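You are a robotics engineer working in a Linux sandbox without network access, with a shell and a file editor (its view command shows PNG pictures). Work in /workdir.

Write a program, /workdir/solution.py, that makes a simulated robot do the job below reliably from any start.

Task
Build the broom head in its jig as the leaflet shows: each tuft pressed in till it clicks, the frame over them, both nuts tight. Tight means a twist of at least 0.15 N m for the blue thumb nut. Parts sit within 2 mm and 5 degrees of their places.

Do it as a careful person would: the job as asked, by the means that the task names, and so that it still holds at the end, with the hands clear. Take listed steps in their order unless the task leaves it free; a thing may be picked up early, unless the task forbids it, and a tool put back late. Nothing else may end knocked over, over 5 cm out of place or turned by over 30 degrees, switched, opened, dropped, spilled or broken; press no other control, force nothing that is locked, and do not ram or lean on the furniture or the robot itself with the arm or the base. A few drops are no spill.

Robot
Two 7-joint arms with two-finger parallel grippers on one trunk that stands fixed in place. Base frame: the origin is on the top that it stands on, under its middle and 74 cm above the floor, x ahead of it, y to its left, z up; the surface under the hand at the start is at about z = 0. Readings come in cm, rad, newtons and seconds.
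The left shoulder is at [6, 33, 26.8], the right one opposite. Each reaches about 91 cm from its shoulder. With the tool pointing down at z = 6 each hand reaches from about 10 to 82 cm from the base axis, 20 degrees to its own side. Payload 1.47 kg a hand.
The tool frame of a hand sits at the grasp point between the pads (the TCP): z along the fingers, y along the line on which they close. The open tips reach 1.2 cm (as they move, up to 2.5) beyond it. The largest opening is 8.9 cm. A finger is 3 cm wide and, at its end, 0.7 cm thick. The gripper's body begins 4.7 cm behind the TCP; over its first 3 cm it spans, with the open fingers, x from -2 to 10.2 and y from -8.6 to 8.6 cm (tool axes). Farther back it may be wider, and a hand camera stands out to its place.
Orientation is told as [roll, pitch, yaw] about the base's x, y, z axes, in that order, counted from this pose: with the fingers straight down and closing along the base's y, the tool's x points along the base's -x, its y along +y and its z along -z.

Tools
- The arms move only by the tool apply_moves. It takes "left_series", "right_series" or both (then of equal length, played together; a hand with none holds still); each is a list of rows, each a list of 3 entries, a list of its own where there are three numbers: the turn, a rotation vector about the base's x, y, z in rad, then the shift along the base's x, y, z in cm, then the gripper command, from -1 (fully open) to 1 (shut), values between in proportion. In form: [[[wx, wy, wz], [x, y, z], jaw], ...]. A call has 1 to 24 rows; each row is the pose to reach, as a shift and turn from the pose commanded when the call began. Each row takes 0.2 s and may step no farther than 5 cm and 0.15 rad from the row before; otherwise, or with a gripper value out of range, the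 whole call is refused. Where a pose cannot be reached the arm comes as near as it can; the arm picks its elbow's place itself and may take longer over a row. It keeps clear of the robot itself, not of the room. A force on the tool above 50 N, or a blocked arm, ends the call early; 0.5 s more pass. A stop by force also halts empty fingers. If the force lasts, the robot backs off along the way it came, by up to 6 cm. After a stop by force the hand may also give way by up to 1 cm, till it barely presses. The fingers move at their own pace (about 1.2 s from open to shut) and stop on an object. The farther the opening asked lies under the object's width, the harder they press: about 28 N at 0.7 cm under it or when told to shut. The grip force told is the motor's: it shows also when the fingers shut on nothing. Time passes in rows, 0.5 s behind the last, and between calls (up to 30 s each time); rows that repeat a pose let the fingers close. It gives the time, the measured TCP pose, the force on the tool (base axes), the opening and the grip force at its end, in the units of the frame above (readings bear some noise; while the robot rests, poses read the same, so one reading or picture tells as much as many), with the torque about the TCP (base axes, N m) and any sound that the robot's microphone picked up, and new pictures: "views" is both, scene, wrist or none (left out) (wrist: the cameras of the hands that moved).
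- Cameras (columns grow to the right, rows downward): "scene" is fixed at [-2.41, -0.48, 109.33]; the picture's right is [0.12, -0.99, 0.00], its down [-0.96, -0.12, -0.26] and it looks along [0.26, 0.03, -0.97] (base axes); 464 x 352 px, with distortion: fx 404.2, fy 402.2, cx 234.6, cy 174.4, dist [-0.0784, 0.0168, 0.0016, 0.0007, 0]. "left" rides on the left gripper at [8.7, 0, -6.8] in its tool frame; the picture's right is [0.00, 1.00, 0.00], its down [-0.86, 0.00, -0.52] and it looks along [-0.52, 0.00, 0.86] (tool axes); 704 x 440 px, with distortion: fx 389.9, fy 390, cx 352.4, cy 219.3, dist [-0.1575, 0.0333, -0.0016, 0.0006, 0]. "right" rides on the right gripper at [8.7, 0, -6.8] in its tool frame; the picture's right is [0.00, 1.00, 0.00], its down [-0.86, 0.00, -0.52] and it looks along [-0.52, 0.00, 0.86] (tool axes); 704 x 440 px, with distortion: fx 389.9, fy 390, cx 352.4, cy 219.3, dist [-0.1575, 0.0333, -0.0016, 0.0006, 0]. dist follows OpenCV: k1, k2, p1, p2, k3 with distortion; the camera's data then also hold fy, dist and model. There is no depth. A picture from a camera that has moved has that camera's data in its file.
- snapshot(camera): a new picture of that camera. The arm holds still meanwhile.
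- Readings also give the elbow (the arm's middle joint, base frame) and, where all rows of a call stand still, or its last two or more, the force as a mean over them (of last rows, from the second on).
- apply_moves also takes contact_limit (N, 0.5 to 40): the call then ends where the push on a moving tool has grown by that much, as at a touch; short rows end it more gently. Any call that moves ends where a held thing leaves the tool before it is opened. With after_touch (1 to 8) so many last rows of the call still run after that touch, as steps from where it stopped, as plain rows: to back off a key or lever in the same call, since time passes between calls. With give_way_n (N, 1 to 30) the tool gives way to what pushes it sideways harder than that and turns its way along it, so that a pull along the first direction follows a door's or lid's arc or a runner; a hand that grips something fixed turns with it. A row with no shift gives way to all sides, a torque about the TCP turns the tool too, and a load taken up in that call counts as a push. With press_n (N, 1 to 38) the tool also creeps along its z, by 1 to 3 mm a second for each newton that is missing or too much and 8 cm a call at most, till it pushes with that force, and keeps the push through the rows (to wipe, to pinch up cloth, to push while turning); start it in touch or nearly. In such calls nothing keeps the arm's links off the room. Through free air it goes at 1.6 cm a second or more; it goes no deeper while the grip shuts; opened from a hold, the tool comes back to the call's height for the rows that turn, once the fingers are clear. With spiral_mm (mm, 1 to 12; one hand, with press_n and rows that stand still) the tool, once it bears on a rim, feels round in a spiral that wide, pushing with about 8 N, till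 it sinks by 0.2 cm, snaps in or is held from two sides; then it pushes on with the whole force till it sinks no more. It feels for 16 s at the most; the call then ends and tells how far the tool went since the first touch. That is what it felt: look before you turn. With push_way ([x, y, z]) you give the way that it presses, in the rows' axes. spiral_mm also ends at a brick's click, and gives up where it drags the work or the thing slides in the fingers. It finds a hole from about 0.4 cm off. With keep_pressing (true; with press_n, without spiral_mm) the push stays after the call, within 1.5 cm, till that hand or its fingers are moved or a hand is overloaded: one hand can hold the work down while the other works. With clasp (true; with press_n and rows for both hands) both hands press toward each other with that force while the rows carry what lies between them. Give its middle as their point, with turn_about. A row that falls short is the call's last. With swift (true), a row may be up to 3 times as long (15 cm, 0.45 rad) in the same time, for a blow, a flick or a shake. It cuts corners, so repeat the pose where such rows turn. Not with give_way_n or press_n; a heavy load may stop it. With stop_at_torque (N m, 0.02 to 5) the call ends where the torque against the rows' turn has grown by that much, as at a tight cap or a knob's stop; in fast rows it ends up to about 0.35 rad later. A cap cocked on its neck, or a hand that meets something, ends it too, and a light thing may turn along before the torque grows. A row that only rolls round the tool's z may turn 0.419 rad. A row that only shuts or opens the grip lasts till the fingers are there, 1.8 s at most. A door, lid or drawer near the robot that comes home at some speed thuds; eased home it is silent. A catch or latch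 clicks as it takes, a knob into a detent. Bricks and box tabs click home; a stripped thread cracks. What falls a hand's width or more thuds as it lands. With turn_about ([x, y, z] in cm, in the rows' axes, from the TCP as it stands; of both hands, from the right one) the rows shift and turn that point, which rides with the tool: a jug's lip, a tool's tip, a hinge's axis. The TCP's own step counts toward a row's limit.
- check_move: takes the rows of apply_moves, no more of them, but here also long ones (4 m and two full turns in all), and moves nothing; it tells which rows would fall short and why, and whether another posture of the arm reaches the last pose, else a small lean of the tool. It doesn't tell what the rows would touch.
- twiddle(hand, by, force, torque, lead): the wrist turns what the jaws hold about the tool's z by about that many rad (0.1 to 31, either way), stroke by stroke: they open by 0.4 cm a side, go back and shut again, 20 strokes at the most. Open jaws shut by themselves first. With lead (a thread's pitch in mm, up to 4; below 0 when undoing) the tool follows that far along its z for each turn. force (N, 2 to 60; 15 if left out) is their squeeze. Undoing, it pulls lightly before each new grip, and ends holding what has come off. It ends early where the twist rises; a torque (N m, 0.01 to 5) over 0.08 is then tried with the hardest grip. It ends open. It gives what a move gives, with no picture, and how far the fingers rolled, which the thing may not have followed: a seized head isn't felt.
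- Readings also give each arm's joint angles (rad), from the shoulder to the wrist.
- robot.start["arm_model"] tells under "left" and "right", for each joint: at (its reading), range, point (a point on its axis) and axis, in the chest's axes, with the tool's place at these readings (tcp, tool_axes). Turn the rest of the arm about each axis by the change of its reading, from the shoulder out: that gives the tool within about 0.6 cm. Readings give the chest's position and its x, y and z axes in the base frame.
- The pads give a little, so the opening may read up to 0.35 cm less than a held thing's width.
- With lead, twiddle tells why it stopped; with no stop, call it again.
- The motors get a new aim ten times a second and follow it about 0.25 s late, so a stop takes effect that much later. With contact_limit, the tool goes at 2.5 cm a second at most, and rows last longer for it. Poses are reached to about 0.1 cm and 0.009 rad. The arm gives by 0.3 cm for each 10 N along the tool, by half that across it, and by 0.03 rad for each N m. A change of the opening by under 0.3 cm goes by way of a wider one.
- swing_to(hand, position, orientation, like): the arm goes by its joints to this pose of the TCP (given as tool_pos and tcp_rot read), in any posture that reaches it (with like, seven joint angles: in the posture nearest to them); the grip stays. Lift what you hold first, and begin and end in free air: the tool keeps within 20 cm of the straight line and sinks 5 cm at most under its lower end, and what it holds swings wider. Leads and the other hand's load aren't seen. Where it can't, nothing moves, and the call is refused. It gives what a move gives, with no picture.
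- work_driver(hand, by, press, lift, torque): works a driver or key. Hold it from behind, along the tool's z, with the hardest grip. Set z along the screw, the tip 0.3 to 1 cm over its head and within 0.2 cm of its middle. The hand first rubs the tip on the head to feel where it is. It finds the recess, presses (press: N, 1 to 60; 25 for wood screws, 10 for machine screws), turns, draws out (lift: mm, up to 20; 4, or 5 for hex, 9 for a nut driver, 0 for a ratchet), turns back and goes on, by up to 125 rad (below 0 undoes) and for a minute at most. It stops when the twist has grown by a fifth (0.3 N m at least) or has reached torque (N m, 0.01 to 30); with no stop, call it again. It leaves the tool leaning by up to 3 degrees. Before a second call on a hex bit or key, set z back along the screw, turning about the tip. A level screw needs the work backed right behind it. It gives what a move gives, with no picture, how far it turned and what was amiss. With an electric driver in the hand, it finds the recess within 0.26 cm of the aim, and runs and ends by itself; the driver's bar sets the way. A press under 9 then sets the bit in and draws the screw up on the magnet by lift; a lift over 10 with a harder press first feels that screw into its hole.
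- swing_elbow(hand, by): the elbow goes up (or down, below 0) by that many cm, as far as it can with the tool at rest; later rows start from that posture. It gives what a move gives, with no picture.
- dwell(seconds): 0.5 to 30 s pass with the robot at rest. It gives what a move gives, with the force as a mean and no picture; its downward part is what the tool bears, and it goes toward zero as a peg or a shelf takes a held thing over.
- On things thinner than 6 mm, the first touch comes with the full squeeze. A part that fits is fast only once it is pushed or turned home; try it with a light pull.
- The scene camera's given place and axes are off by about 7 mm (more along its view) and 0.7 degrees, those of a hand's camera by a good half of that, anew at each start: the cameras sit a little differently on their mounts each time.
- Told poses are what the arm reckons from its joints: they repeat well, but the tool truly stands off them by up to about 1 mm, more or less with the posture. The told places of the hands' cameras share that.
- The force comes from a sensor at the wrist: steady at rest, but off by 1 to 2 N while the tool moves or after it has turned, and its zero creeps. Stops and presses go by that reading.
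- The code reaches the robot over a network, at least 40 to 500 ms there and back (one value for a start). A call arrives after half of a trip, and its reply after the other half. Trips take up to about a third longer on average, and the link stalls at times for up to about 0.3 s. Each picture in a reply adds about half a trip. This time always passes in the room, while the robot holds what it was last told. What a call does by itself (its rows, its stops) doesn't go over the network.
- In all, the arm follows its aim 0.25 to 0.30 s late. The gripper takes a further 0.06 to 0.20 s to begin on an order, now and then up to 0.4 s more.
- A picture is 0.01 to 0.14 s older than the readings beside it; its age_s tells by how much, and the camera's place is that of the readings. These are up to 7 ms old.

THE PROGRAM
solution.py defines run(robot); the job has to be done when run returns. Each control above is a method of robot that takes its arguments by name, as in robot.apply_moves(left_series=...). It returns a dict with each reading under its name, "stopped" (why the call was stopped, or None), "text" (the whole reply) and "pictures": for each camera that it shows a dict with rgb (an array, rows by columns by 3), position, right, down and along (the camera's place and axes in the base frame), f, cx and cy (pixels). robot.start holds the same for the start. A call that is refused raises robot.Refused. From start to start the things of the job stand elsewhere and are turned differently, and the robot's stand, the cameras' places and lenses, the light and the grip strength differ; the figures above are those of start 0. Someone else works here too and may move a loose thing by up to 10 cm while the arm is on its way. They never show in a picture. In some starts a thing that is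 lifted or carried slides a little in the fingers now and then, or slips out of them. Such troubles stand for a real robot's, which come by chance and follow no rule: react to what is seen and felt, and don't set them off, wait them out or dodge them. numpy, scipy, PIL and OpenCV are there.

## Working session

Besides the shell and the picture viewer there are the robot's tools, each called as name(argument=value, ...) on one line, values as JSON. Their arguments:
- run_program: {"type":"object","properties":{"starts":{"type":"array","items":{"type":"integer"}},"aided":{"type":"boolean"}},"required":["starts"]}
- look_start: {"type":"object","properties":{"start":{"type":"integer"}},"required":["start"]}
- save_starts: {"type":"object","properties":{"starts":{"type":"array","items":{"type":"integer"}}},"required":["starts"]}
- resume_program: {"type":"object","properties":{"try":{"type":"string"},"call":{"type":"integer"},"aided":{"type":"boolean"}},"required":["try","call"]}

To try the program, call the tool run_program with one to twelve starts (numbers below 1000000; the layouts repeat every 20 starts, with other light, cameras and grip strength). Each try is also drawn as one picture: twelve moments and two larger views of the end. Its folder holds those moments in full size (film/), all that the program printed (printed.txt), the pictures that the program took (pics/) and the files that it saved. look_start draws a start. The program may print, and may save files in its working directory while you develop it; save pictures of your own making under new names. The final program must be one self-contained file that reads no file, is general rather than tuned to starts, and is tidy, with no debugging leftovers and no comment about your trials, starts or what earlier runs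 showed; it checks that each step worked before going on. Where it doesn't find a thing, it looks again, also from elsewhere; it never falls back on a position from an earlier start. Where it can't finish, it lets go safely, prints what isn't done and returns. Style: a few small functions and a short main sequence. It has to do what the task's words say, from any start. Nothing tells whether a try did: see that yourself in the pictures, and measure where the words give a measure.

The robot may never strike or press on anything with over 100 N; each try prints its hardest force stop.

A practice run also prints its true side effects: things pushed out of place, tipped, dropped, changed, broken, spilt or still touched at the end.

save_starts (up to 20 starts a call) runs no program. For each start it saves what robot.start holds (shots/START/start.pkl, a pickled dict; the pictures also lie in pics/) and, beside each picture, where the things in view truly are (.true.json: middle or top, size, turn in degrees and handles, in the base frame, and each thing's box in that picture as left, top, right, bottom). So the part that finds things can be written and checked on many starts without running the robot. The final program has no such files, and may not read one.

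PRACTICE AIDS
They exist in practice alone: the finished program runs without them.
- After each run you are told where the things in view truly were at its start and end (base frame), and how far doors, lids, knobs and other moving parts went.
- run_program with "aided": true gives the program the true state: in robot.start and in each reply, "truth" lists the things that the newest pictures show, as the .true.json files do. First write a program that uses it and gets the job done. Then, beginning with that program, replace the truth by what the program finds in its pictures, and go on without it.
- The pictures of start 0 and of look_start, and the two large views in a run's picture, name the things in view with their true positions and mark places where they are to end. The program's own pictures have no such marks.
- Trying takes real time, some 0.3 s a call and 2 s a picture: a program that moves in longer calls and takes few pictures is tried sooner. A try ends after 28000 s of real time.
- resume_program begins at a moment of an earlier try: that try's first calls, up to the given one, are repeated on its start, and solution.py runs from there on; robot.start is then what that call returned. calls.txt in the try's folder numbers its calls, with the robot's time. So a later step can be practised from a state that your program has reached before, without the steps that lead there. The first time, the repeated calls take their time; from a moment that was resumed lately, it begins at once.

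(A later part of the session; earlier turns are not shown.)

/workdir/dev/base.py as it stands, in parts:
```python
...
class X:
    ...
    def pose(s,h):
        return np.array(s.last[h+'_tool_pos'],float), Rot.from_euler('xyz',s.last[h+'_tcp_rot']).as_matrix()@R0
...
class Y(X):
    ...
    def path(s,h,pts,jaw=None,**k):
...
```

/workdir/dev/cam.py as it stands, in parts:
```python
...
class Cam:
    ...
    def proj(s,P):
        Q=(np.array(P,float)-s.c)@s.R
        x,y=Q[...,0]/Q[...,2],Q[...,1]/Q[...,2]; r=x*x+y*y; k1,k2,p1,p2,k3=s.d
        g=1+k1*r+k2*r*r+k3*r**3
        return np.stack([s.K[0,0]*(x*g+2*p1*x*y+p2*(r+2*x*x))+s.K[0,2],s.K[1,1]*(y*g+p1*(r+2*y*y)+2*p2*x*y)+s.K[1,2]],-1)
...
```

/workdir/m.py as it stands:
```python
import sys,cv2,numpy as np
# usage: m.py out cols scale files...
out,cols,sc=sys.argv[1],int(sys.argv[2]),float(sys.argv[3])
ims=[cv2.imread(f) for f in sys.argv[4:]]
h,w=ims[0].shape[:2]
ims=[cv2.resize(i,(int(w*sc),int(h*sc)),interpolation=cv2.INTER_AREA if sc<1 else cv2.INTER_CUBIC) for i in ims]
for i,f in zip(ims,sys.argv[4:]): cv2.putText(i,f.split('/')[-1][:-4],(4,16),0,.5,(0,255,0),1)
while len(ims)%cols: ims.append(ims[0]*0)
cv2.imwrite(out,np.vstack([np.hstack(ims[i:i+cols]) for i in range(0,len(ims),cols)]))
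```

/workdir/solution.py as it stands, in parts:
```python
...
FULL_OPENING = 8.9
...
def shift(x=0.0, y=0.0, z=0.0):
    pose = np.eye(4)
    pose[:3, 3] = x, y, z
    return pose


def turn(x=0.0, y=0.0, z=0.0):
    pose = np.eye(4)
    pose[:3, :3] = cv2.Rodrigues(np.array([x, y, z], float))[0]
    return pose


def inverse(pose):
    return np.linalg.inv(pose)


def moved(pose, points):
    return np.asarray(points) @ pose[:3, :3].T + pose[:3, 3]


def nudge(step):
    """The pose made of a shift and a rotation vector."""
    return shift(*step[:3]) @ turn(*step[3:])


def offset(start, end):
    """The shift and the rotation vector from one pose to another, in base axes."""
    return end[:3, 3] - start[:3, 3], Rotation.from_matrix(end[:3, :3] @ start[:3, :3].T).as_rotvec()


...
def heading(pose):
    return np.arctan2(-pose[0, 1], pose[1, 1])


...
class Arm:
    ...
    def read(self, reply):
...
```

```bash
cd /workdir && cut -c1-230 runs/012_start34/log.txt | sed 's/  */ /g' | head -60; grep -h REFUSED runs/012_*/log.txt | cut -c1-300 | sort | uniq -c
```

```text
right [ 34. -41. 28.] ik 0.03 wall 2.6 sim 2.7 [-0.28 -0.65 0. 2.46 -0. 1.33 -1.62] [-0.02 -0. 0.01 0. 0.01 0. -0.02] [0.09 0.12 0.05] [-0. 0. -0.] 
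time: 5.3
left_tool_pos: [6.85, 73.03, 29.99]
left_tcp_rot: [0.0, 0.0, 0.0]
left_force: [-0.3, 0.0, -0.2]
left_ft_torque: [0.0, -0.06, -0.01]
left_grip_width: 8.88
left_finger_force: 0.1
left_joint angles: [-1.506, -0.267, -0.038, 2.11, -0.01, 1.297, 1.602]
left_elbow: [5.62, 30.39, 56.51]
right_tool_pos: [33.91, -41.12, 27.95]
right_tcp_rot: [0.0, 0.005, -1.798]
right_force: [-1.1, 1.4, -2.1]
right_ft_torque: [-0.16, -0.18, -0.08]
right_grip_width: 8.88
right_finger_force: 0.1
right_joint angles: [-0.297, -0.653, 0.009, 2.464, 0.01, 1.332, -1.635]
right_elbow: [-6.98, -28.99, 53.29]
chest position: [-0.03, 0.0, 26.81]
chest axes: [[1.0, -0.0001, 0.0], [0.0001, 1.0, 0.0], [0.0, 0.0, 1.0]]
left [20.5 15. 28. ] ik 0.08 wall 6.3 sim 9.6 [ 0.89 -0.89 0. 2.59 0. 1.44 -2.25] [-0.01 -0. 0.01 -0. 0. 0. -0. ] [ 0.03 -0.01 -0.01] [-0. 0. 0.] 
left [30.5 9. 24. ] ik 0.03 wall 3.0 sim 3.6 [ 0.77 -0.44 0. 2.43 0. 1.15 -0.8 ] [-0.02 0. 0.02 -0. 0.01 -0. -0. ] [0. 0.06 0.05] [ 0. -0. -0.] 
left [39.5 15. 28. ] ik 0.03 wall 2.7 sim 3.4 [ 0.49 -0.33 0. 2.22 0. 1.25 0.49] [-0.03 -0. 0.02 0. 0.01 0. -0.01] [-0.02 -0.01 -0.05] [ 0.01 -0. -0. ] 
left [30.5 25. 28. ] ik 0.08 wall 3.1 sim 3.6 [ 0.32 -0.78 0. 2.54 0. 1.39 1.89] [-0. -0. -0. -0. 0. 0. -0.] [ 0.03 -0.03 -0.02] [ 0. -0. -0.] 
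left [38.5 57. 28. ] ik 0.02 wall 2.8 sim 3.5 [-0.64 -0.25 0. 2.15 0. 1.24 0.67] [ 0.02 0. -0.02 -0. -0.01 0. 0. ] [ 0.04 -0.05 0.04] [ 0. -0. 0.] 
left [42.5 45. 28. ] ik 0.06 wall 2.5 sim 3.2 [-0.32 -0.31 0. 2.21 0. 1.24 -0.32] [-0.01 -0. 0.01 0. 0. -0. 0. ] [0.03 0.03 0.03] [-0. -0. -0.] 
left [32.5 37. 28. ] ik 0.04 wall 2.8 sim 3.4 [-0.15 -0.74 0. 2.51 0. 1.37 -1.55] [ 0.03 -0. -0.02 -0. -0.01 0. 0.01] [0.01 0.01 0.01] [-0. -0. 0.] 
left [26.5 41. 28. ] ik 0.06 wall 2.8 sim 3.3 [-0.37 -0.93 0. 2.61 0. 1.47 -2.81] [ 0.06 -0.01 -0.04 0. -0.03 0. 0.04] [ 0.05 -0.01 0.04] [0. 0. 0.] 
left [25. 35. 26.] ik 0.06 wall 6.8 sim 7.4 [-0.1 -1.07 0. 2.72 0. 1.5 2.04] [ 0.01 -0. -0. 0. -0.01 0. 0.01] [-0.04 0.01 -0.02] [-0. 0. -0.] 
REFUSED it found no way there; nothing moved
left [ 10. -18. 26.] ik 0.05 wall 1.2 sim 0.0 [1.49 0.12 0. 1.8 0. 1.22 1.63] [-1.59 -1.19 -0. 0.91 -0.01 0.28 0.41] [-15.04 -52.99 -0.02] [ 0. 0. -2.] 
left [50. 45. 26.] ik 0.03 wall 6.4 sim 6.8 [-0.27 -0.06 0. 2.02 0. 1.18 -2.41] [ 0.1 0. -0.1 -0. -0. 0.01 0. ] [-0.02 -0.04 -0.01] [ 0. -0. 0.] 
REFUSED it found no way there; nothing moved
left [20. 30. 26.] ik 0.09 wall 1.3 sim 0.0 [ 1.87 -1.92 0. 2.91 -0.66 2.18 1.36] [-2.04 1.86 -0.1 -0.9 0.66 -0.99 -3.77] [-30.02 -15.04 -0.01] [-0.64 -0.29 1.93] 
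left [35. 0. 26.] ik 0.06 wall 2.6 sim 3.1 [ 0.6 -0.36 0. 2.51 1.01 0.82 -1.7 ] [ 0.01 -0. 0. 0. -0.01 -0. 0.01] [ 0.04 0.01 -0.01] [-0.01 -0. -0. ] 
left [35. 0. 26.] ik 0.03 wall 2.9 sim 2.9 [ 1.09 0.43 0. 1.47 -0.42 1.94 -0.56] [ 0.01 -0. -0.02 0. 0. -0. -0. ] [0.02 0.02 0.02] [ 0. 0. -0.] 
left [35. 20. 26.] ik 0.03 wall 2.8 sim 2.1 [0.31 0.14 0. 1.84 0.13 1.95 0.17] [ 0.01 0. -0.01 0. 0. 0. -0. ] [0.04 0.02 0.01] [-0. -0. 0.] 
left [26. 58. 28.] ik 0.06 wall 3.5 sim 3.5 [-0.9 -0.54 0. 2.39 0. 1.29 -1.84] [ 0.04 -0. -0.04 0. -0.02 0. 0.01] [ 0.03 0.01 -0.07] [0. 0. 0.] 
right [20.5 15. 28. ] ik 0.05 wall 4.4 sim 59.0 [ 1.28 0.08 0. 1.8 -0. 1.26 -1.86] [-0.21 -0. 0.21 0. -0.02 -0. 0.02] [-0.09 0.07 0.04] [0. 0. 0.] 
right [30.5 21. 24. ] ik 0.04 wall 3.1 sim 3.6 [ 1.14 0.42 0. 1.45 -0. 1.27 -0.43] [-0.05 0. 0.06 0. -0.02 0. 0.01] [-0.11 0.09 0.05] [-0. -0. 0.] 
right [39.5 15. 28. ] ik 0.03 wall 3.6 sim 4.3 [ 0.96 0.38 0. 1.39 -0. 1.37 0.96] [-0.01 -0. 0.01 0.01 -0. -0. 0. ] [ 0.03 -0.02 0.02] [-0. 0. -0.] 
right [30.5 5. 28. ] ik 0.03 wall 3.4 sim 3.8 [ 1. -0.09 0. 1.99 -0. 1.24 2.57] [ 0.04 -0.01 -0.03 0.01 -0. -0.01 0. ] [ 0.03 -0.03 0.04] [-0. 0. -0.] 
right [ 38.5 -27. 28. ] ik 0.02 wall 2.7 sim 3.2 [ 0.18 -0.5 0. 2.36 -0. 1.28 1.49] [ 0.01 -0.01 -0.01 0. -0. -0. 0.01] [ 0.09 -0.03 0.05] [0. 0. 0.] 
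right [ 42.5 -15. 28. ] ik 0.02 wall 2.8 sim 3.3 [ 0.46 -0.24 0. 2.14 -0. 1.24 0.46] [ 0.02 0. -0.01 -0. -0.01 0. 0.01] [-0.01 -0.14 0. ] [ 0.01 -0. -0. ] 
right [32.5 -7. 28. ] ik 0.03 wall 2.9 sim 3.3 [ 0.78 -0.36 0. 2.25 -0. 1.25 -0.62] [-0.03 -0. 0.03 0. 0.01 -0. -0. ] [ 0.04 -0.04 0.05] [ 0. 0. -0.] 
right [ 26.5 -11. 28. ] ik 0.04 wall 3.0 sim 3.1 [ 0.82 -0.61 0. 2.44 -0. 1.32 -1.62] [ 0. -0.01 -0. 0. -0. -0.01 0. ] [ 0.02 -0.02 0.03] [-0. 0. -0.] 
right [ 34. -41. 28.] ik 0.03 wall 3.1 sim 3.3 [-0.28 -0.65 0. 2.46 -0. 1.33 -1.62] [-0.02 -0. 0.01 -0. 0.01 0. -0.02] [ 0.05 0.08 -0.01] [-0.01 -0. -0. ] 
     24 REFUSED it found no way there; nothing moved
```

```bash
cd /workdir
cat > dev/stats.py <<'E'
import glob,pickle,sys
sys.path.insert(0,'dev')
from cam import *
np.set_printoptions(suppress=True,precision=2,linewidth=200)
D={}
meds=[]
for f in sorted(glob.glob('runs/01[12]_*/views.pkl')):
    V=pickle.load(open(f,'rb'))
    T={(t['name'],tuple(t['centre'])):t for v in V for t in v['truth']}
    for v in V:
        c=Cam(v['pic']); im=cv2.GaussianBlur(c.rgb.astype(np.float32),(0,0),1.0)
        med=np.median(im.reshape(-1,3),0); meds.append(np.r_[med,np.percentile(im[...,0],75)])
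        for t in T.values():
            n=t['name']; p=np.array(t['centre'],float)
            if 'bristle' in n: P=[p]+([p+[0,0,3.5],p-[0,0,2]] if p[2]>4 else [])
            elif 'nut' in n: P=[p]
            elif 'block' in n: P=[[p[0]+a,p[1]+b,7.9] for a in(-1.8,1.8) for b in (-8,0,8)]
            elif 'frame' in n: P=[[p[0],p[1]+b,4] for b in (-12,12)]
            elif 'board' in n: P=[[p[0]-7,p[1]+b,.9] for b in (-6,6)]; n='board'
            elif 'tub' in n: P=[p+[0,-12.5,0]]
            elif 'leaflet' in n: P=[p+[0,b,0]-11*np.array([.47,0,.883]) for b in(-15,0,15)]
            elif 'jig' in n: P=[[p[0]-9,p[1]+b,1.6] for b in(-5,5)]
            elif 'shirt' in n: P=[p]
            else: continue
            for q in P:
                if ((q-c.c)@c.R)[2]<8: continue
                u,w=c.proj(q)
                if 0<u<703 and 0<w<290: D.setdefault(n,[]).append(np.r_[im[int(w+.5),int(u+.5)],meds[-1][3]])
print('median',np.percentile(meds,[0,10,50,90,100],axis=0))
D['med']=meds
for n,a in D.items():
    a=np.array(a); r,g,b,m=a.T; q=[2,10,50,90,98]
    print(n[:14].ljust(14),len(a),'max/m',np.percentile(a[:,:3].max(1)/m,q),'g/r',np.percentile(g/r,q),'b/r',np.percentile(b/r,q),'b/g',np.percentile(b/g,q))
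E
python3 dev/stats.py
python3 - <<'E'
import pickle,numpy as np,cv2,glob
ims=[]
for f in sorted(glob.glob('/workdir/runs/01[12]_*/views.pkl')):
  V=pickle.load(open(f,'rb'))
  ims+=[cv2.resize(V[i]['pic']['rgb'][::-1,::-1,::-1],None,fx=.34,fy=.34,interpolation=cv2.INTER_AREA) for i in (5,8)]
cv2.imwrite('/workdir/v/all.png',np.vstack([np.hstack(ims[i:i+8]) for i in range(0,40,8)]))
E
```

```text
median [[109.68  81.33  52.65 134.13]
 [123.68  92.16  64.57 151.92]
 [143.54 106.96  76.15 173.58]
 [168.82 124.12  90.51 201.49]
 [225.75 158.14 113.79 254.06]]
white clamp fr 313 max/m [1.   1.17 1.36 1.5  1.58] g/r [0.91 0.94 0.99 1.01 1.02] b/r [0.83 0.87 0.97 1.01 1.05] b/g [0.9  0.93 0.99 1.01 1.03]
black bristle  1094 max/m [0.08 0.11 0.16 0.31 0.42] g/r [0.63 0.68 0.8  0.98 1.02] b/r [0.36 0.44 0.66 1.   1.11] b/g [0.55 0.63 0.84 1.04 1.1 ]
yellow bristle 1092 max/m [0.39 0.48 0.71 0.96 1.1 ] g/r [0.61 0.65 0.75 0.82 0.85] b/r [0.03 0.05 0.11 0.31 0.42] b/g [0.05 0.08 0.16 0.38 0.51]
red broom bloc 888 max/m [0.84 0.98 1.17 1.37 1.44] g/r [0.26 0.27 0.34 0.64 0.79] b/r [0.21 0.23 0.3  0.63 0.8 ] b/g [0.8  0.83 0.9  1.   1.07]
broom jig      400 max/m [0.47 0.54 0.7  1.38 1.46] g/r [0.71 0.74 0.83 0.99 1.01] b/r [0.52 0.57 0.73 0.96 1.  ] b/g [0.74 0.77 0.88 0.98 1.  ]
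board          636 max/m [0.52 0.8  1.05 1.18 1.23] g/r [0.69 0.73 0.78 0.83 0.87] b/r [0.4  0.45 0.53 0.66 0.77] b/g [0.57 0.62 0.69 0.8  0.88]
blue thumb nut 235 max/m [0.19 0.32 0.85 1.22 1.3 ] g/r [0.31 1.14 1.56 1.92 2.82] b/r [0.24 1.56 2.57 3.64 7.  ] b/g [0.89 1.35 1.62 1.97 2.64]
broom head lea 230 max/m [0.27 0.41 0.64 1.   1.3 ] g/r [0.56 0.79 0.9  0.96 0.99] b/r [0.37 0.54 0.8  0.92 0.97] b/g [0.48 0.69 0.89 0.96 1.  ]
blue washing t 40 max/m [0.77 0.81 0.95 1.21 1.33] g/r [1.31 1.36 1.51 1.67 1.71] b/r [1.61 1.7  1.95 2.14 2.22] b/g [1.18 1.19 1.26 1.34 1.38]
orange t-shirt 20 max/m [0.99 0.99 1.06 1.17 1.23] g/r [0.56 0.57 0.6  0.64 0.64] b/r [0.28 0.29 0.38 0.45 0.48] b/g [0.49 0.51 0.63 0.71 0.75]
med            320 max/m [0.78 0.8  0.83 0.86 0.87] g/r [0.67 0.69 0.74 0.81 0.84] b/r [0.43 0.46 0.52 0.62 0.67] b/g [0.62 0.64 0.71 0.79 0.82]
```

View /workdir/v/all.png

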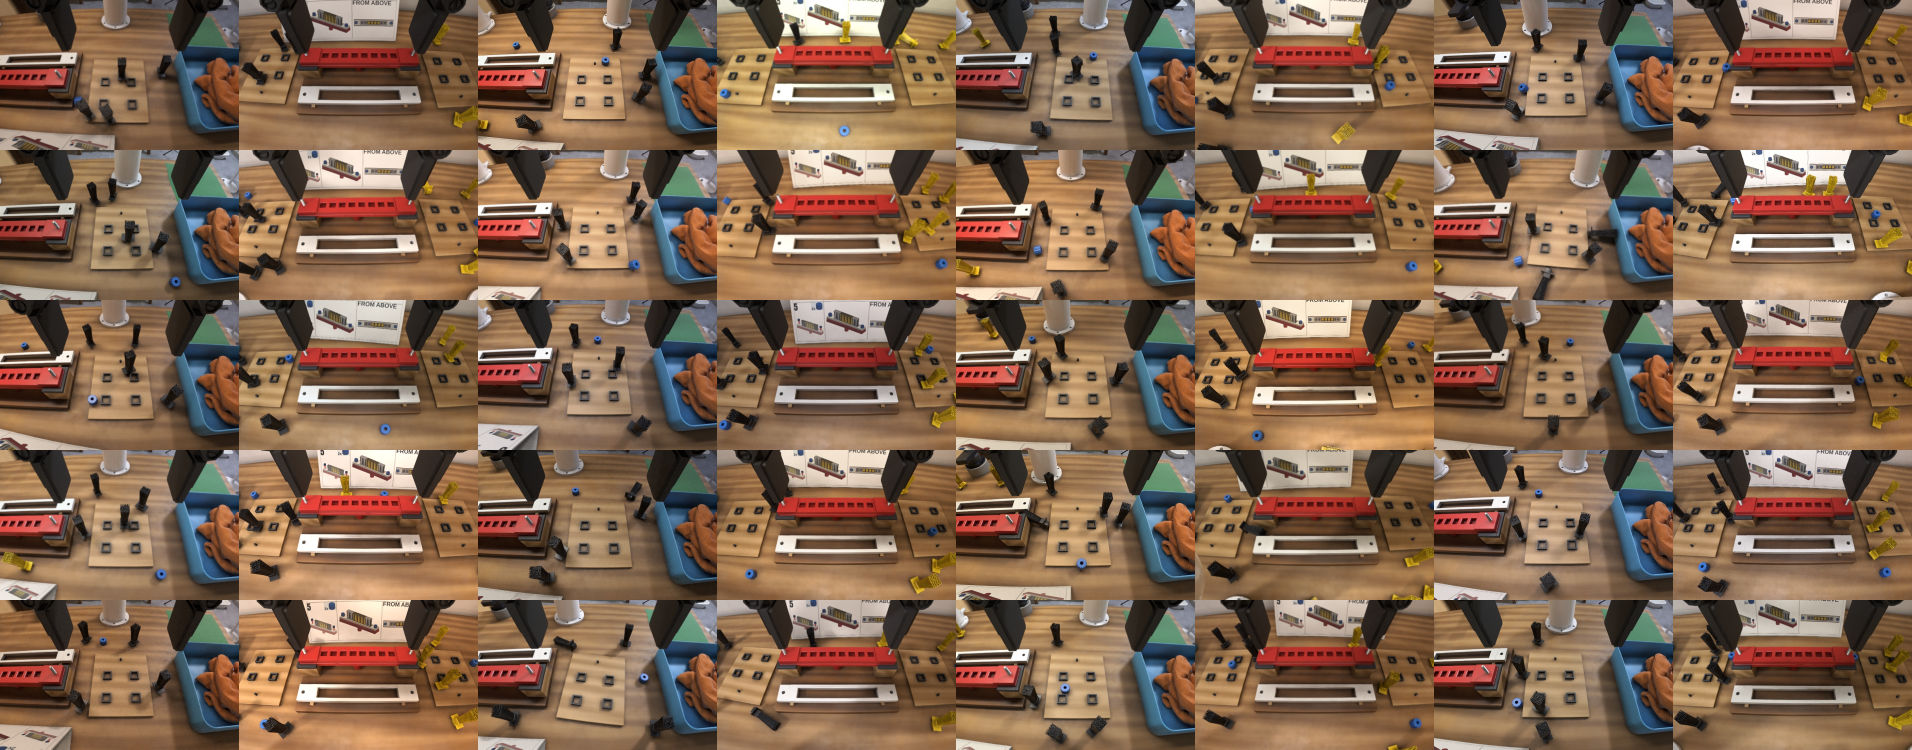

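```bash
cd /workdir && cat > src/p2a_shapes.py <<'E'

# ---------------------------------------------------------------- shapes

def lattice(low, high, spacing):
    axes = [np.linspace(a, b, int(np.ceil((b - a) / spacing)) + 1) for a, b in zip(low, high)]
    return np.stack(np.meshgrid(*axes, indexing="ij"), -1).reshape(-1, 3)


def box(*spans):
    """The corners of a box; a single number spans from minus to plus that much."""
    return np.array(list(product(*[(-s, s) if np.isscalar(s) else s for s in spans])), float)


def drum(radius, bottom, top):
    angles = np.arange(16) * np.pi / 8
    return np.array([[radius * np.cos(a), radius * np.sin(a), z] for a in angles for z in (bottom, top)])


def twins(solid):
    return [solid, solid * [-1, -1, 1]]


class Shape:
    """Convex solids, each given by its corners, and the mouths of holes in their top."""

    def __init__(self, name, colour, solids, holes=()):
        self.name, self.colour, self.solids, self.holes = name, colour, solids, holes
        self.corners = np.vstack(solids)

    def distance(self, points):
        """How far the points lie outside the boxes round the solids; below 0 inside."""
        nearest = np.inf
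        for solid in self.solids:
            beyond = np.maximum(solid.min(0) - points, points - solid.max(0))
            nearest = np.minimum(nearest, np.linalg.norm(beyond.clip(0), axis=-1) + beyond.max(-1).clip(None, 0))
        return nearest


@dataclass(eq=False)
class Thing:
    shape: Shape
    pose: np.ndarray

    @property
    def place(self):
        return self.pose[:3, 3]

    def distance(self, points):
        return self.shape.distance(moved(inverse(self.pose), points))


SOCKETS = 2.6 * (np.arange(8) - 3.5)
STUDS = (14.2, -14.2)
BLOCK_TOP, PAD_TOP, STUD_TOP, BOARD_TOP = 7.9, 8.2, 11.1, 0.9

TUFT_SOLIDS = [box(0.8, 0.8, (-4.3, -3.3)), box(1.2, 1.9, (-3.3, -3.0)), box(0.9, 0.9, (-3.0, -1.8)),
               np.vstack([box(0.85, 0.85, (-1.8,)), box(1.12, 1.25, (4.3,))])]
YELLOW_TUFT = Shape("yellow tuft", "yellow", TUFT_SOLIDS)
BLACK_TUFT = Shape("black tuft", "black", TUFT_SOLIDS)
NUT = Shape("thumb nut", "blue", [drum(1.27, -1, 1)])
FRAME = Shape("clamp frame", "white", twins(box((1.45, 2.3), 15.6, 0.6)) + twins(box(2.3, (10.5, 15.6), 0.6)))
BLOCK = Shape("broom block", "red", [box(2.5, 15.8, (6.2, BLOCK_TOP))] + twins(box(2.5, (10.6, 15.8), (6.2, PAD_TOP))),
              [box(0.93, 0.93, (BLOCK_TOP,)) + [0, y, 0] for y in SOCKETS])
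E
cat > src/p2b_vision.py <<'E'

# ---------------------------------------------------------------- vision

# Each colour with the mix of red, green and blue in which it stands out from its surroundings.
TINTS = {"yellow": (0, 1, -1.4), "black": (-1, 0, 0), "blue": (-1, 0, 1), "white": (0, 0, 1), "red": (1.3, -1.3, 0)}
CELL = 0.5
ON_THE_LEVEL = np.array([2, 2, 0, 0, 0, 0.4])
ANY_WAY = np.array([2, 2, 2, 0.4, 0.4, 0.4])
MOUNT_PLAY = np.array([0.4, 0.4, 0.4, 0.008, 0.008, 0.008])


def split_colours(rgb):
    """For each colour, how surely each pixel has it, from 0 to 1."""
    r, g, b = np.moveaxis(rgb + 0.04, 2, 0)
    margins = {"yellow": np.minimum(0.46 - b / g, g / r - 0.52),
               "black": np.minimum(0.32 - r + 0.45 * b, 0.6 - b),
               "blue": np.minimum(0.77 - r / b, b - 0.25),
               "white": np.minimum(0.24 - abs(b / r - 1), g - 0.55),
               "red": np.minimum((r + b - 2 * g) / r - 0.27, 0.8 - b / r)}
    return {colour: np.clip(0.5 + 7 * margin, 0, 1) for colour, margin in margins.items()}


def sample(image, pixels, outside=0):
    return cv2.remap(image, pixels.astype(np.float32), None, cv2.INTER_LINEAR, borderValue=outside)


class View:
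    """A picture from a hand camera."""

    def __init__(self, arm, picture):
        self.picture, self.mount = picture, arm.mount
        self.told = shift(*picture["position"])
        self.told[:3, :3] = np.transpose([picture["right"], picture["down"], picture["along"]])
        rgb = cv2.GaussianBlur(picture["rgb"].astype(np.float32), (0, 0), 0.8)
        self.rgb = rgb / np.float32(np.percentile(rgb[..., 0], 75))
        self.colours = split_colours(self.rgb)
        self.fingers = self.cover([Thing(fingers(arm.width), arm.pose)], margin=7)

    def local(self, points):
        return moved(inverse(self.told @ self.mount.pose), points)

    def project(self, points):
        local = self.local(points)
        x, y = np.moveaxis(local[..., :2] / local[..., 2:].clip(0.5), -1, 0)
        k1, k2, p1, p2, _ = self.picture["dist"]
        square = np.minimum(x * x + y * y, 2.5)
        gain = 1 + square * (k1 + k2 * square) + 2 * (p1 * y + p2 * x)
        return np.stack([(x * gain + p2 * square) * self.picture["f"] + self.picture["cx"],
                         (y * gain + p1 * square) * self.picture["fy"] + self.picture["cy"]], -1)

    def contour(self, corners):
        """Points round the outline of a convex solid, clockwise in the picture."""
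        local = self.local(corners)
        flat = (local[:, :2] / local[:, 2:].clip(0.5)).astype(np.float32)
        ring = corners[cv2.convexHull(flat, returnPoints=False)[:, 0]]
        return np.vstack([np.linspace(a, b, int(np.linalg.norm(b - a) / 0.35) + 1, endpoint=False)
                          for a, b in zip(ring, np.roll(ring, -1, 0))])

    def cover(self, things, margin=0):
        """1 where the things show in the picture, or within so many pixels of them."""
        mask = np.zeros(self.rgb.shape[:2], np.float32)
        for thing in things:
            for solid in thing.shape.solids:
                outline = self.project(self.contour(moved(thing.pose, solid)))
                cv2.fillPoly(mask, [np.round(outline.clip(-5000, 5000)).astype(np.int32)], 1)
        return cv2.dilate(mask, np.ones((2 * margin + 1,) * 2))

    def edges(self, thing, reach, hidden):
        """Points of the thing's visible outline, their outward directions and where the picture has that edge."""
        shape = thing.shape
        rings = ([self.contour(moved(thing.pose, solid)) for solid in shape.solids]
                 + [self.contour(moved(thing.pose, hole))[::-1] for hole in shape.holes])
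        starts, ends = np.vstack(rings), np.vstack([np.roll(ring, -1, 0) for ring in rings])
        outward = (self.project(ends) - self.project(starts)) @ [[0, -1], [1, 0]]
        outward /= np.linalg.norm(outward, axis=1, keepdims=True) + 1e-9
        points = (starts + ends) / 2
        steps = np.arange(-reach - 3, reach + 4)
        lines = self.project(points)[:, None] + steps[:, None] * outward[:, None]
        inner = sample(self.cover([thing]), lines[:, steps == 2])[:, 0] > 0.5
        inner[sum(map(len, rings[:len(shape.solids)])):] = False
        shown = ~inner & ~sample(hidden, lines[:, abs(steps) <= 3], outside=1).any(1)

        tint = sample(self.rgb, lines) @ TINTS[shape.colour]
        own = sample(self.colours[shape.colour], lines)
        fall = -np.gradient(tint, axis=1)
        before, here, after = fall[:, 2:-4], fall[:, 3:-3], fall[:, 4:-2]
        strength = here * (here > before) * (here >= after) * own[:, :-6] * (1 - 0.6 * own[:, 6:])
        best = np.arange(len(points)), (strength / (1 + (steps[3:-3] / reach) ** 2)).argmax(1)
        miss = best[1] - reach + (after - before)[best] / (2 * (2 * here - before - after)[best]).clip(1e-6)
        miss[strength[best] < 0.012] = np.nan
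        return moved(inverse(thing.pose), points[shown]), outward[shown], miss[shown]


def refine(freedom, views, covers=(), reaches=(12, 8, 5, 3, 2), axes=np.eye(4)):
    """Moves things, and camera mounts, till the outlines lie on the edges in the views.

    freedom tells for each how far it may well be off, along and about the axes.
    Returns the share of the outline that then matches.
    """
    hidden = [np.maximum(view.fingers, view.cover(covers, margin=3)) for view in views]
    guesses = {thing: thing.pose for thing in freedom}
    spread = np.concatenate(list(freedom.values()))

    def put(steps):
        for (thing, guess), step in zip(guesses.items(), (steps * spread).reshape(-1, 6)):
            pivot = shift(*guess[:3, 3] - axes[:3, 3]) @ axes
            thing.pose = pivot @ nudge(step) @ inverse(pivot) @ guess

    def outline(steps):
        put(steps)
        return np.concatenate([(view.project(moved(thing.pose, points)) * outward).sum(1)
                               for view, thing, points, outward, _ in edges])

    steps = np.zeros(len(spread))
    for reach in reaches:
        edges = [(view, thing, *view.edges(thing, reach, mask))
                 for view, mask in zip(views, hidden) for thing in freedom if thing.shape]
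        miss = np.concatenate([edge[-1] for edge in edges])
        found, miss = np.isfinite(miss), np.nan_to_num(miss)
        level = outline(steps)
        slopes = np.transpose([(outline(steps + tick) - level) * 1e3 for tick in np.eye(len(steps)) / 1e3])
        change = 0 * steps
        for _ in range(6):
            weighted = slopes.T * found / (1 + (3 * (miss - slopes @ change) / reach) ** 2) ** 2
            change = np.linalg.solve(weighted @ slopes + 4 * np.eye(len(steps)), weighted @ miss - 4 * steps)
        steps = steps + change
        put(steps)
    return (found * np.exp(-0.5 * (miss - slopes @ change) ** 2)).sum() / (len(miss) + 5)
E
cat >> src/p2a_shapes.py <<'E'


def fingertip(opening):
    """How far the fingers reach beyond the TCP."""
    return np.interp(opening, [3.2, 5, 7, FULL_OPENING], [2.4, 2.2, 1.8, 1.2])


def fingers(opening):
    finger = [box(1.6, (0, 0.7), (-4, 0)), box(0.9, (0, 1.5), (-5, -0.8)), box(0.9, (0, 2.6), (-5.5, -4.1))]
    return Shape("fingers", None, [twin for part in finger for twin in twins(part + [0, opening / 2, fingertip(opening)])])
E
cat > build.sh <<'E'
#!/bin/sh
cd /workdir && cat src/p*.py "$@" > solution.py
E
chmod +x build.sh
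cat > dev/off.py <<'E'
import glob,pickle,sys,time,types
exec(''.join(open(f).read() for f in sorted(glob.glob('/workdir/src/p*.py'))))
np.set_printoptions(suppress=True,precision=2,linewidth=200)
FILES={int(f.split('start')[1].split('/')[0])%20:f for f in sorted(glob.glob('/workdir/runs/01[12]_*/views.pkl'))}
def load(n):
    V=pickle.load(open(FILES[n],'rb'))
    mounts={a:Thing(None,np.eye(4)) for a in('left','right')}
    views=[View(types.SimpleNamespace(mount=mounts[v['arm']],width=v['width'],pose=v['pose']),v['pic']) for v in V]
    T={(t['name'],tuple(t['centre'])):t for v in V for t in v['truth']}
    return views,mounts,list(T.values())
def tp(t): return shift(*t['centre'])@turn(z=np.radians(t['yaw']))
def draw(view,things,scale=2,crop=None,reach=3,hidden=None):
    im=cv2.resize(view.picture['rgb'][:,:,::-1],None,fx=scale,fy=scale,interpolation=cv2.INTER_CUBIC)
    P=[]
    for t in things:
        p,o,m=view.edges(t,reach,view.fingers if hidden is None else hidden)
        uv=(view.project(moved(t.pose,p))+.5)*scale-.5
        for q,mm in zip(uv,m): cv2.circle(im,tuple(np.round(q*8).astype(int)),8,(0,255,0) if abs(mm)<1 else (255,255,0) if np.isfinite(mm) else (255,0,255),-1,cv2.LINE_AA,3)
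    if crop:
        c=(view.project(things[0].place)+.5)*scale
        im=cv2.getRectSubPix(im,(crop,crop),tuple(map(float,np.round(c)+.5)))
    return im[::-1,::-1]
def mont(name,ims,cols):
    ims=list(ims)
    while len(ims)%cols: ims.append(ims[0]*0)
    cv2.imwrite('/workdir/v/'+name+'.png',np.vstack([np.hstack(ims[i:i+cols]) for i in range(0,len(ims),cols)]))
def calib(views,mounts,T):
    B=[t for t in T if 'block' in t['name']][0]['centre']
    block=Thing(BLOCK,shift(B[0]+.3,B[1]-.3,0)); frame=Thing(FRAME,shift(B[0]-9.5+.3,B[1]+.3,3.4))
    q=refine({block:ON_THE_LEVEL,frame:ON_THE_LEVEL,**{m:MOUNT_PLAY for m in mounts.values()}},views,reaches=(14,10,6,4,3,2))
    return block,frame,q,B
E
cat > dev/t1.py <<'E'
exec(open('/workdir/dev/off.py').read())
for n in range(0,20,3):
    views,mounts,T=load(n); t=time.time()
    block,frame,q,B=calib(views,mounts,T)
    print(n,'%.2f %.1fs'%(q,time.time()-t),block.place[:2]-B[:2],frame.place[:2]-B[:2],'%.2f'%np.degrees(heading(block.pose)),[ (m.place,np.degrees(offset(np.eye(4),m.pose)[1])) for m in mounts.values()])
print({k:v for k,v in views[0].picture.items() if k!='rgb'})
mont('a',[draw(views[i],[block,frame])[100:800] for i in (2,3)],1)
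E
python3 dev/t1.py
```

```text
0 0.59 2.3s [-0.15 -0.02] [-9.65 -0.05] 0.02 [(array([ 0.28, -0.1 , -0.34]), array([-0.27, -0.02,  0.22])), (array([ 0.33,  0.21, -0.24]), array([-0.28,  0.08, -0.07]))]
3 0.58 2.1s [ 0.01 -0.11] [-9.44 -0.02] 0.01 [(array([0.27, 0.05, 0.15]), array([-0.03,  0.46,  0.43])), (array([-0.23, -0.2 , -0.25]), array([ 0.13, -0.77, -0.22]))]
6 0.60 2.1s [-0.13 -0.01] [-9.61  0.04] -0.05 [(array([-0.09, -0.4 , -0.5 ]), array([-0.02,  0.06,  0.09])), (array([0.02, 0.03, 0.41]), array([-0.31,  0.34,  0.05]))]
9 0.58 1.5s [-0.05  0.01] [-9.55 -0.01] -0.03 [(array([ 0.36, -0.02,  0.22]), array([-0.29, -0.3 ,  0.67])), (array([-0.3 , -0.13, -0.25]), array([-0.25, -0.03,  0.39]))]
12 0.59 1.3s [-0.06 -0.01] [-9.55 -0.04] -0.04 [(array([0.15, 0.26, 0.17]), array([-0.55,  0.05,  0.01])), (array([-0.06, -0.48,  0.46]), array([-0.02, -0.36,  0.32]))]
15 0.61 1.4s [-0.12  0.04] [-9.61  0.09] -0.01 [(array([ 0.17, -0.74,  0.23]), array([-0.17,  0.38,  0.23])), (array([ 0.34, -0.09, -0.46]), array([-0.17,  0.11, -0.15]))]
18 0.61 1.4s [-0.08 -0.01] [-9.58  0.01] -0.03 [(array([0.06, 0.06, 0.53]), array([-0.44, -0.09, -0.24])), (array([ 0.16, -0.32, -0.63]), array([-0.13,  0.17,  0.18]))]
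{'position': array([16.77, -5.01, 34.74]), 'right': array([-0.,  1.,  0.]), 'down': array([ 0.86, -0.  ,  0.52]), 'along': array([ 0.52,  0.  , -0.86]), 'f': 389.9, 'cx': 352.4, 'cy': 219.3, 'fy': 390.0, 'dist': array([-0.16,  0.03, -0.  ,  0.  ,  0.  ]), 'model': 'radial', 'age_s': 0.025}
```

View /workdir/v/a.png

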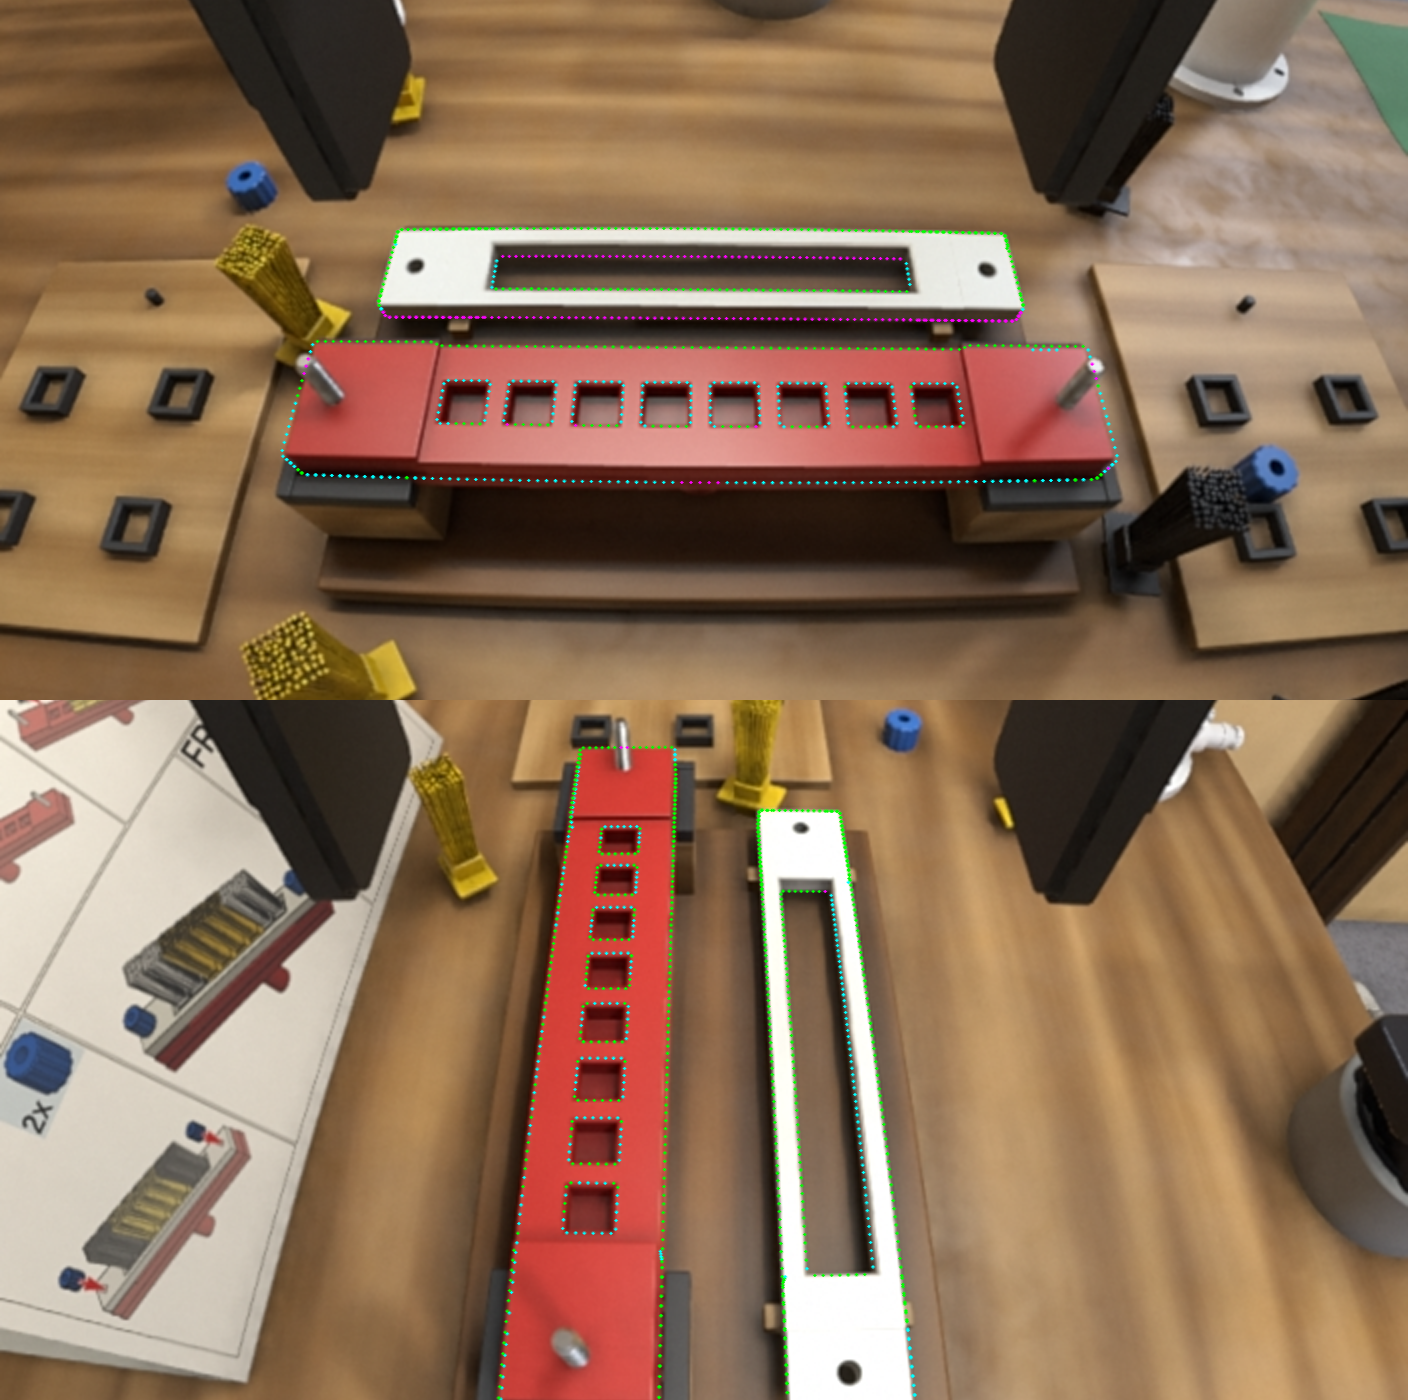

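```bash
cd /workdir && python3 - <<'E'
import re
p='src/p2a_shapes.py'; s=open(p).read()
s=s.replace('''    """Convex solids, each given by its corners, and the mouths of holes in their top."""

    def __init__(self, name, colour, solids, holes=()):
        self.name, self.colour, self.solids, self.holes = name, colour, solids, holes
''','''    """Convex solids, each given by its corners. Flat things show best by their top faces and the holes in them."""

    def __init__(self, name, colour, solids, faces=None, holes=()):
        self.name, self.colour, self.solids = name, colour, solids
        self.faces, self.holes = faces or solids, holes
''')
a=s.index('FRAME = '); b=s.index('\n\ndef fingertip')
s=s[:a]+'''FRAME = Shape("clamp frame", "white", twins(box((1.45, 2.3), 15.6, 0.6)) + twins(box(2.3, (10.5, 15.6), 0.6)),
              [box(2.3, 15.6, (0.6,))], [box(1.45, 10.5, (0.6,))])
BLOCK = Shape("broom block", "red", [box(2.5, 15.8, (6.2, BLOCK_TOP))] + twins(box(2.5, (10.6, 15.8), (6.2, PAD_TOP))),
              [box(2.5, 10.6, (BLOCK_TOP,))] + twins(box(2.5, (10.6, 15.8), (PAD_TOP,))),
              [box(0.93, 0.93, (BLOCK_TOP,)) + [0, y, 0] for y in SOCKETS])
'''+s[b:]
open(p,'w').write(s)
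p='src/p2b_vision.py'; s=open(p).read()
s=s.replace('''    def cover(self, things, margin=0):
        """1 where the things show in the picture, or within so many pixels of them."""
        mask = np.zeros(self.rgb.shape[:2], np.float32)
        for thing in things:
            for solid in thing.shape.solids:
                outline = self.project(self.contour(moved(thing.pose, solid)))
                cv2.fillPoly(mask, [np.round(outline.clip(-5000, 5000)).astype(np.int32)], 1)
        return cv2.dilate(mask, np.ones((2 * margin + 1,) * 2))
''','''    def fill(self, rings):
        mask = np.zeros(self.rgb.shape[:2], np.float32)
        for ring in rings:
            cv2.fillPoly(mask, [np.round(self.project(ring).clip(-5000, 5000)).astype(np.int32)], 1)
        return mask

    def cover(self, things, margin):
        """1 where the things show in the picture, or within so many pixels of them."""
        rings = [self.contour(moved(thing.pose, solid)) for thing in things for solid in thing.shape.solids]
        return cv2.dilate(self.fill(rings), np.ones((2 * margin + 1,) * 2))
''')
s=s.replace('''        shape = thing.shape
        rings = ([self.contour(moved(thing.pose, solid)) for solid in shape.solids]
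                 + [self.contour(moved(thing.pose, hole))[::-1] for hole in shape.holes])
''','''        faces = [self.contour(moved(thing.pose, face)) for face in thing.shape.faces]
        rings = faces + [self.contour(moved(thing.pose, hole))[::-1] for hole in thing.shape.holes]
''')
s=s.replace("sample(self.cover([thing]), lines","sample(self.fill(faces), lines").replace("sum(map(len, rings[:len(shape.solids)]))","sum(map(len, faces))")
open(p,'w').write(s)
E
cat > dev/t2.py <<'E'
exec(open('/workdir/dev/off.py').read())
G={};Z=[];Q=[]
for n in range(0,20,1):
    views,mounts,T=load(n)
    for arm in('left','right'):
        vs=[v for v in views if v.mount is mounts[arm]][:4]
        block,frame,q,B=calib(vs,{arm:mounts[arm]},T); Z.append(np.r_[mounts[arm].place,np.degrees(offset(np.eye(4),mounts[arm].pose)[1]),block.place[:2]-B[:2]]); Q.append(q)
        for v in vs:
            for t in(block,frame):
                p,o,m=v.edges(t,3,v.fingers); w=moved(t.pose,p)
                J=np.array([((v.project(w+.01*np.eye(3)[k])-v.project(w))*o).sum(1)*100 for k in(0,1)]).T
                for pp,ww,j,mm in zip(p,w,J,m):
                    k=abs(j).argmax(); nrm=np.eye(3)[k]*np.sign(j[k])
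                    near_=(v.told[:3,3]-ww)@nrm>0
                    hole=abs(pp[0])<1.6 and abs(pp[1])<(10.4 if t is block else 11)
                    key=(t.shape.colour,'hole' if hole else 'step' if abs(abs(pp[1])-10.6)<.01 else 'pad' if pp[2]>8 else 'out','xy'[k],'wallvis' if near_ else 'sil')
                    G.setdefault(key,[]).append(mm/abs(j[k]))
for k in sorted(G): a=np.array(G[k]); print(k,len(a),'nan %.2f'%np.isnan(a).mean(),np.round(np.nanpercentile(a,[16,50,84])*10,2),'mm')
print(np.mean(Z,0),np.std(Z,0),np.mean(Q),min(Q))
E
python3 dev/t2.py
```

```text
Traceback (most recent call last):
  File "/workdir/dev/t2.py", line 7, in <module>
    block,frame,q,B=calib(vs,{arm:mounts[arm]},T); Z.append(np.r_[mounts[arm].place,np.degrees(offset(np.eye(4),mounts[arm].pose)[1]),block.place[:2]-B[:2]]); Q.append(q)
                    ~~~~~^^^^^^^^^^^^^^^^^^^^^^^^
  File "<string>", line 30, in calib
  File "<string>", line 268, in refine
  File "<string>", line 235, in edges
NameError: name 'shape' is not defined. Did you mean: 'Shape'?
```

```bash
cd /workdir && sed -i 's/TINTS\[shape.colour\]/TINTS[thing.shape.colour]/; s/self.colours\[shape.colour\]/self.colours[thing.shape.colour]/' src/p2b_vision.py && python3 dev/t2.py
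```

```text
('red', 'hole', 'x', 'sil') 7680 nan 0.04 [0.03 0.31 0.97] mm
('red', 'hole', 'x', 'wallvis') 7680 nan 0.03 [0.85 1.44 1.78] mm
('red', 'hole', 'y', 'sil') 7680 nan 0.03 [-0.1   0.55  1.59] mm
('red', 'hole', 'y', 'wallvis') 7680 nan 0.06 [0.23 1.16 2.08] mm
('red', 'out', 'x', 'sil') 9760 nan 0.00 [-0.02  0.2   0.63] mm
('red', 'out', 'x', 'wallvis') 9760 nan 0.17 [-0.49  0.14  2.22] mm
('red', 'pad', 'x', 'sil') 4141 nan 0.00 [-0.54 -0.2   0.1 ] mm
('red', 'pad', 'x', 'wallvis') 4633 nan 0.08 [-0.55 -0.01  1.98] mm
('red', 'pad', 'y', 'sil') 2919 nan 0.14 [-1.72 -0.59  0.22] mm
('red', 'pad', 'y', 'wallvis') 600 nan 0.03 [-0.63 -0.21  1.3 ] mm
('red', 'step', 'y', 'sil') 619 nan 0.07 [-2.72 -1.86 -1.16] mm
('red', 'step', 'y', 'wallvis') 643 nan 0.00 [-0.3   0.15  0.99] mm
('white', 'hole', 'x', 'sil') 9731 nan 0.00 [-0.33 -0.    0.31] mm
('white', 'hole', 'x', 'wallvis') 9729 nan 0.00 [0.29 0.71 1.15] mm
('white', 'hole', 'y', 'sil') 720 nan 0.00 [-0.09  0.13  0.49] mm
('white', 'hole', 'y', 'wallvis') 2160 nan 0.00 [0.78 1.19 1.84] mm
('white', 'out', 'x', 'sil') 14260 nan 0.00 [-0.01  0.18  0.42] mm
('white', 'out', 'x', 'wallvis') 14254 nan 0.00 [0.11 0.31 0.56] mm
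('white', 'out', 'y', 'sil') 3355 nan 0.00 [-0.32 -0.02  0.28] mm
('white', 'out', 'y', 'wallvis') 560 nan 0.00 [-0.09  0.09  0.44] mm
[ 0.07 -0.12  0.09 -0.26  0.05  0.07 -0.01 -0.  ] [0.2  0.25 0.44 0.23 0.3  0.39 0.07 0.12] 0.7389876762271521 0.6501528312045176
```

```bash
cd /workdir && ls runs/003_start0 runs/004_start0 runs/005_start1 runs/005_start16 runs/006_start16 runs/007_start16 runs/010_start16 | tr '\n' ' '; python3 m.py v/a.png 2 1.1 runs/005_start1/t0*.png runs/005_start1/t1*.png runs/005_start16/t5*.png runs/005_start16/t6*.png
```

```text
runs/003_start0: a0.pkl a0.png a1.pkl a1.png a2.pkl a2.png a3.pkl a3.png a4.pkl a4.png b0.pkl b0.png b1.pkl b1.png b2.pkl b2.png b3.pkl b3.png b4.pkl b4.png b5.pkl b5.png calls.txt film film.png pics printed.txt solution.py  runs/004_start0: c0.pkl c0.png c1.pkl c1.png c2.pkl c2.png c3.pkl c3.png c4.pkl c4.png c5.pkl c5.png c6.pkl c6.png c7.pkl c7.png calls.txt film film.png pics printed.txt solution.py  runs/005_start1: calls.txt film film.png pics printed.txt solution.py t-1.3.pkl t-1.3.png t-3.9.pkl t-3.9.png t-6.5.pkl t-6.5.png t-9.1.pkl t-9.1.png t1.3.pkl t1.3.png t3.9.pkl t3.9.png t6.5.pkl t6.5.png t9.1.pkl t9.1.png  runs/005_start16: calls.txt film film.png pics printed.txt solution.py t-1.3.pkl t-1.3.png t-3.9.pkl t-3.9.png t-6.5.pkl t-6.5.png t-9.1.pkl t-9.1.png t1.3.pkl t1.3.png t3.9.pkl t3.9.png t6.5.pkl t6.5.png t9.1.pkl t9.1.png  runs/006_start16: calls.txt f0.pkl f0.png f1.pkl f1.png f2.pkl f2.png f3.pkl f3.png f4.pkl f4.png f5.pkl f5.png film film.png n0.pkl n0.png n1.pkl n1.png n2.pkl n2.png pics printed.txt solution.py  runs/007_start16: calls.txt f5.pkl f5.png film film.png n1.pkl n1.png n2.pkl n2.png n3.pkl n3.png n4.pkl n4.png n5.pkl n5.png n6.pkl n6.png pics printed.txt solution.py  runs/010_start16: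 calls.txt film film.png n0.pkl n0.png n1.pkl n1.png n2.pkl n2.png pics printed.txt solution.py [ WARN:0@0.008] global loadsave.cpp:275 findDecoder imread_('runs/005_start1/t0*.png'): can't open/read file: check file path/integrity
[ WARN:0@0.017] global loadsave.cpp:275 findDecoder imread_('runs/005_start16/t5*.png'): can't open/read file: check file path/integrity
Traceback (most recent call last):
  File "/workdir/m.py", line 5, in <module>
    h,w=ims[0].shape[:2]
        ^^^^^^^^^^^^
AttributeError: 'NoneType' object has no attribute 'shape'
```

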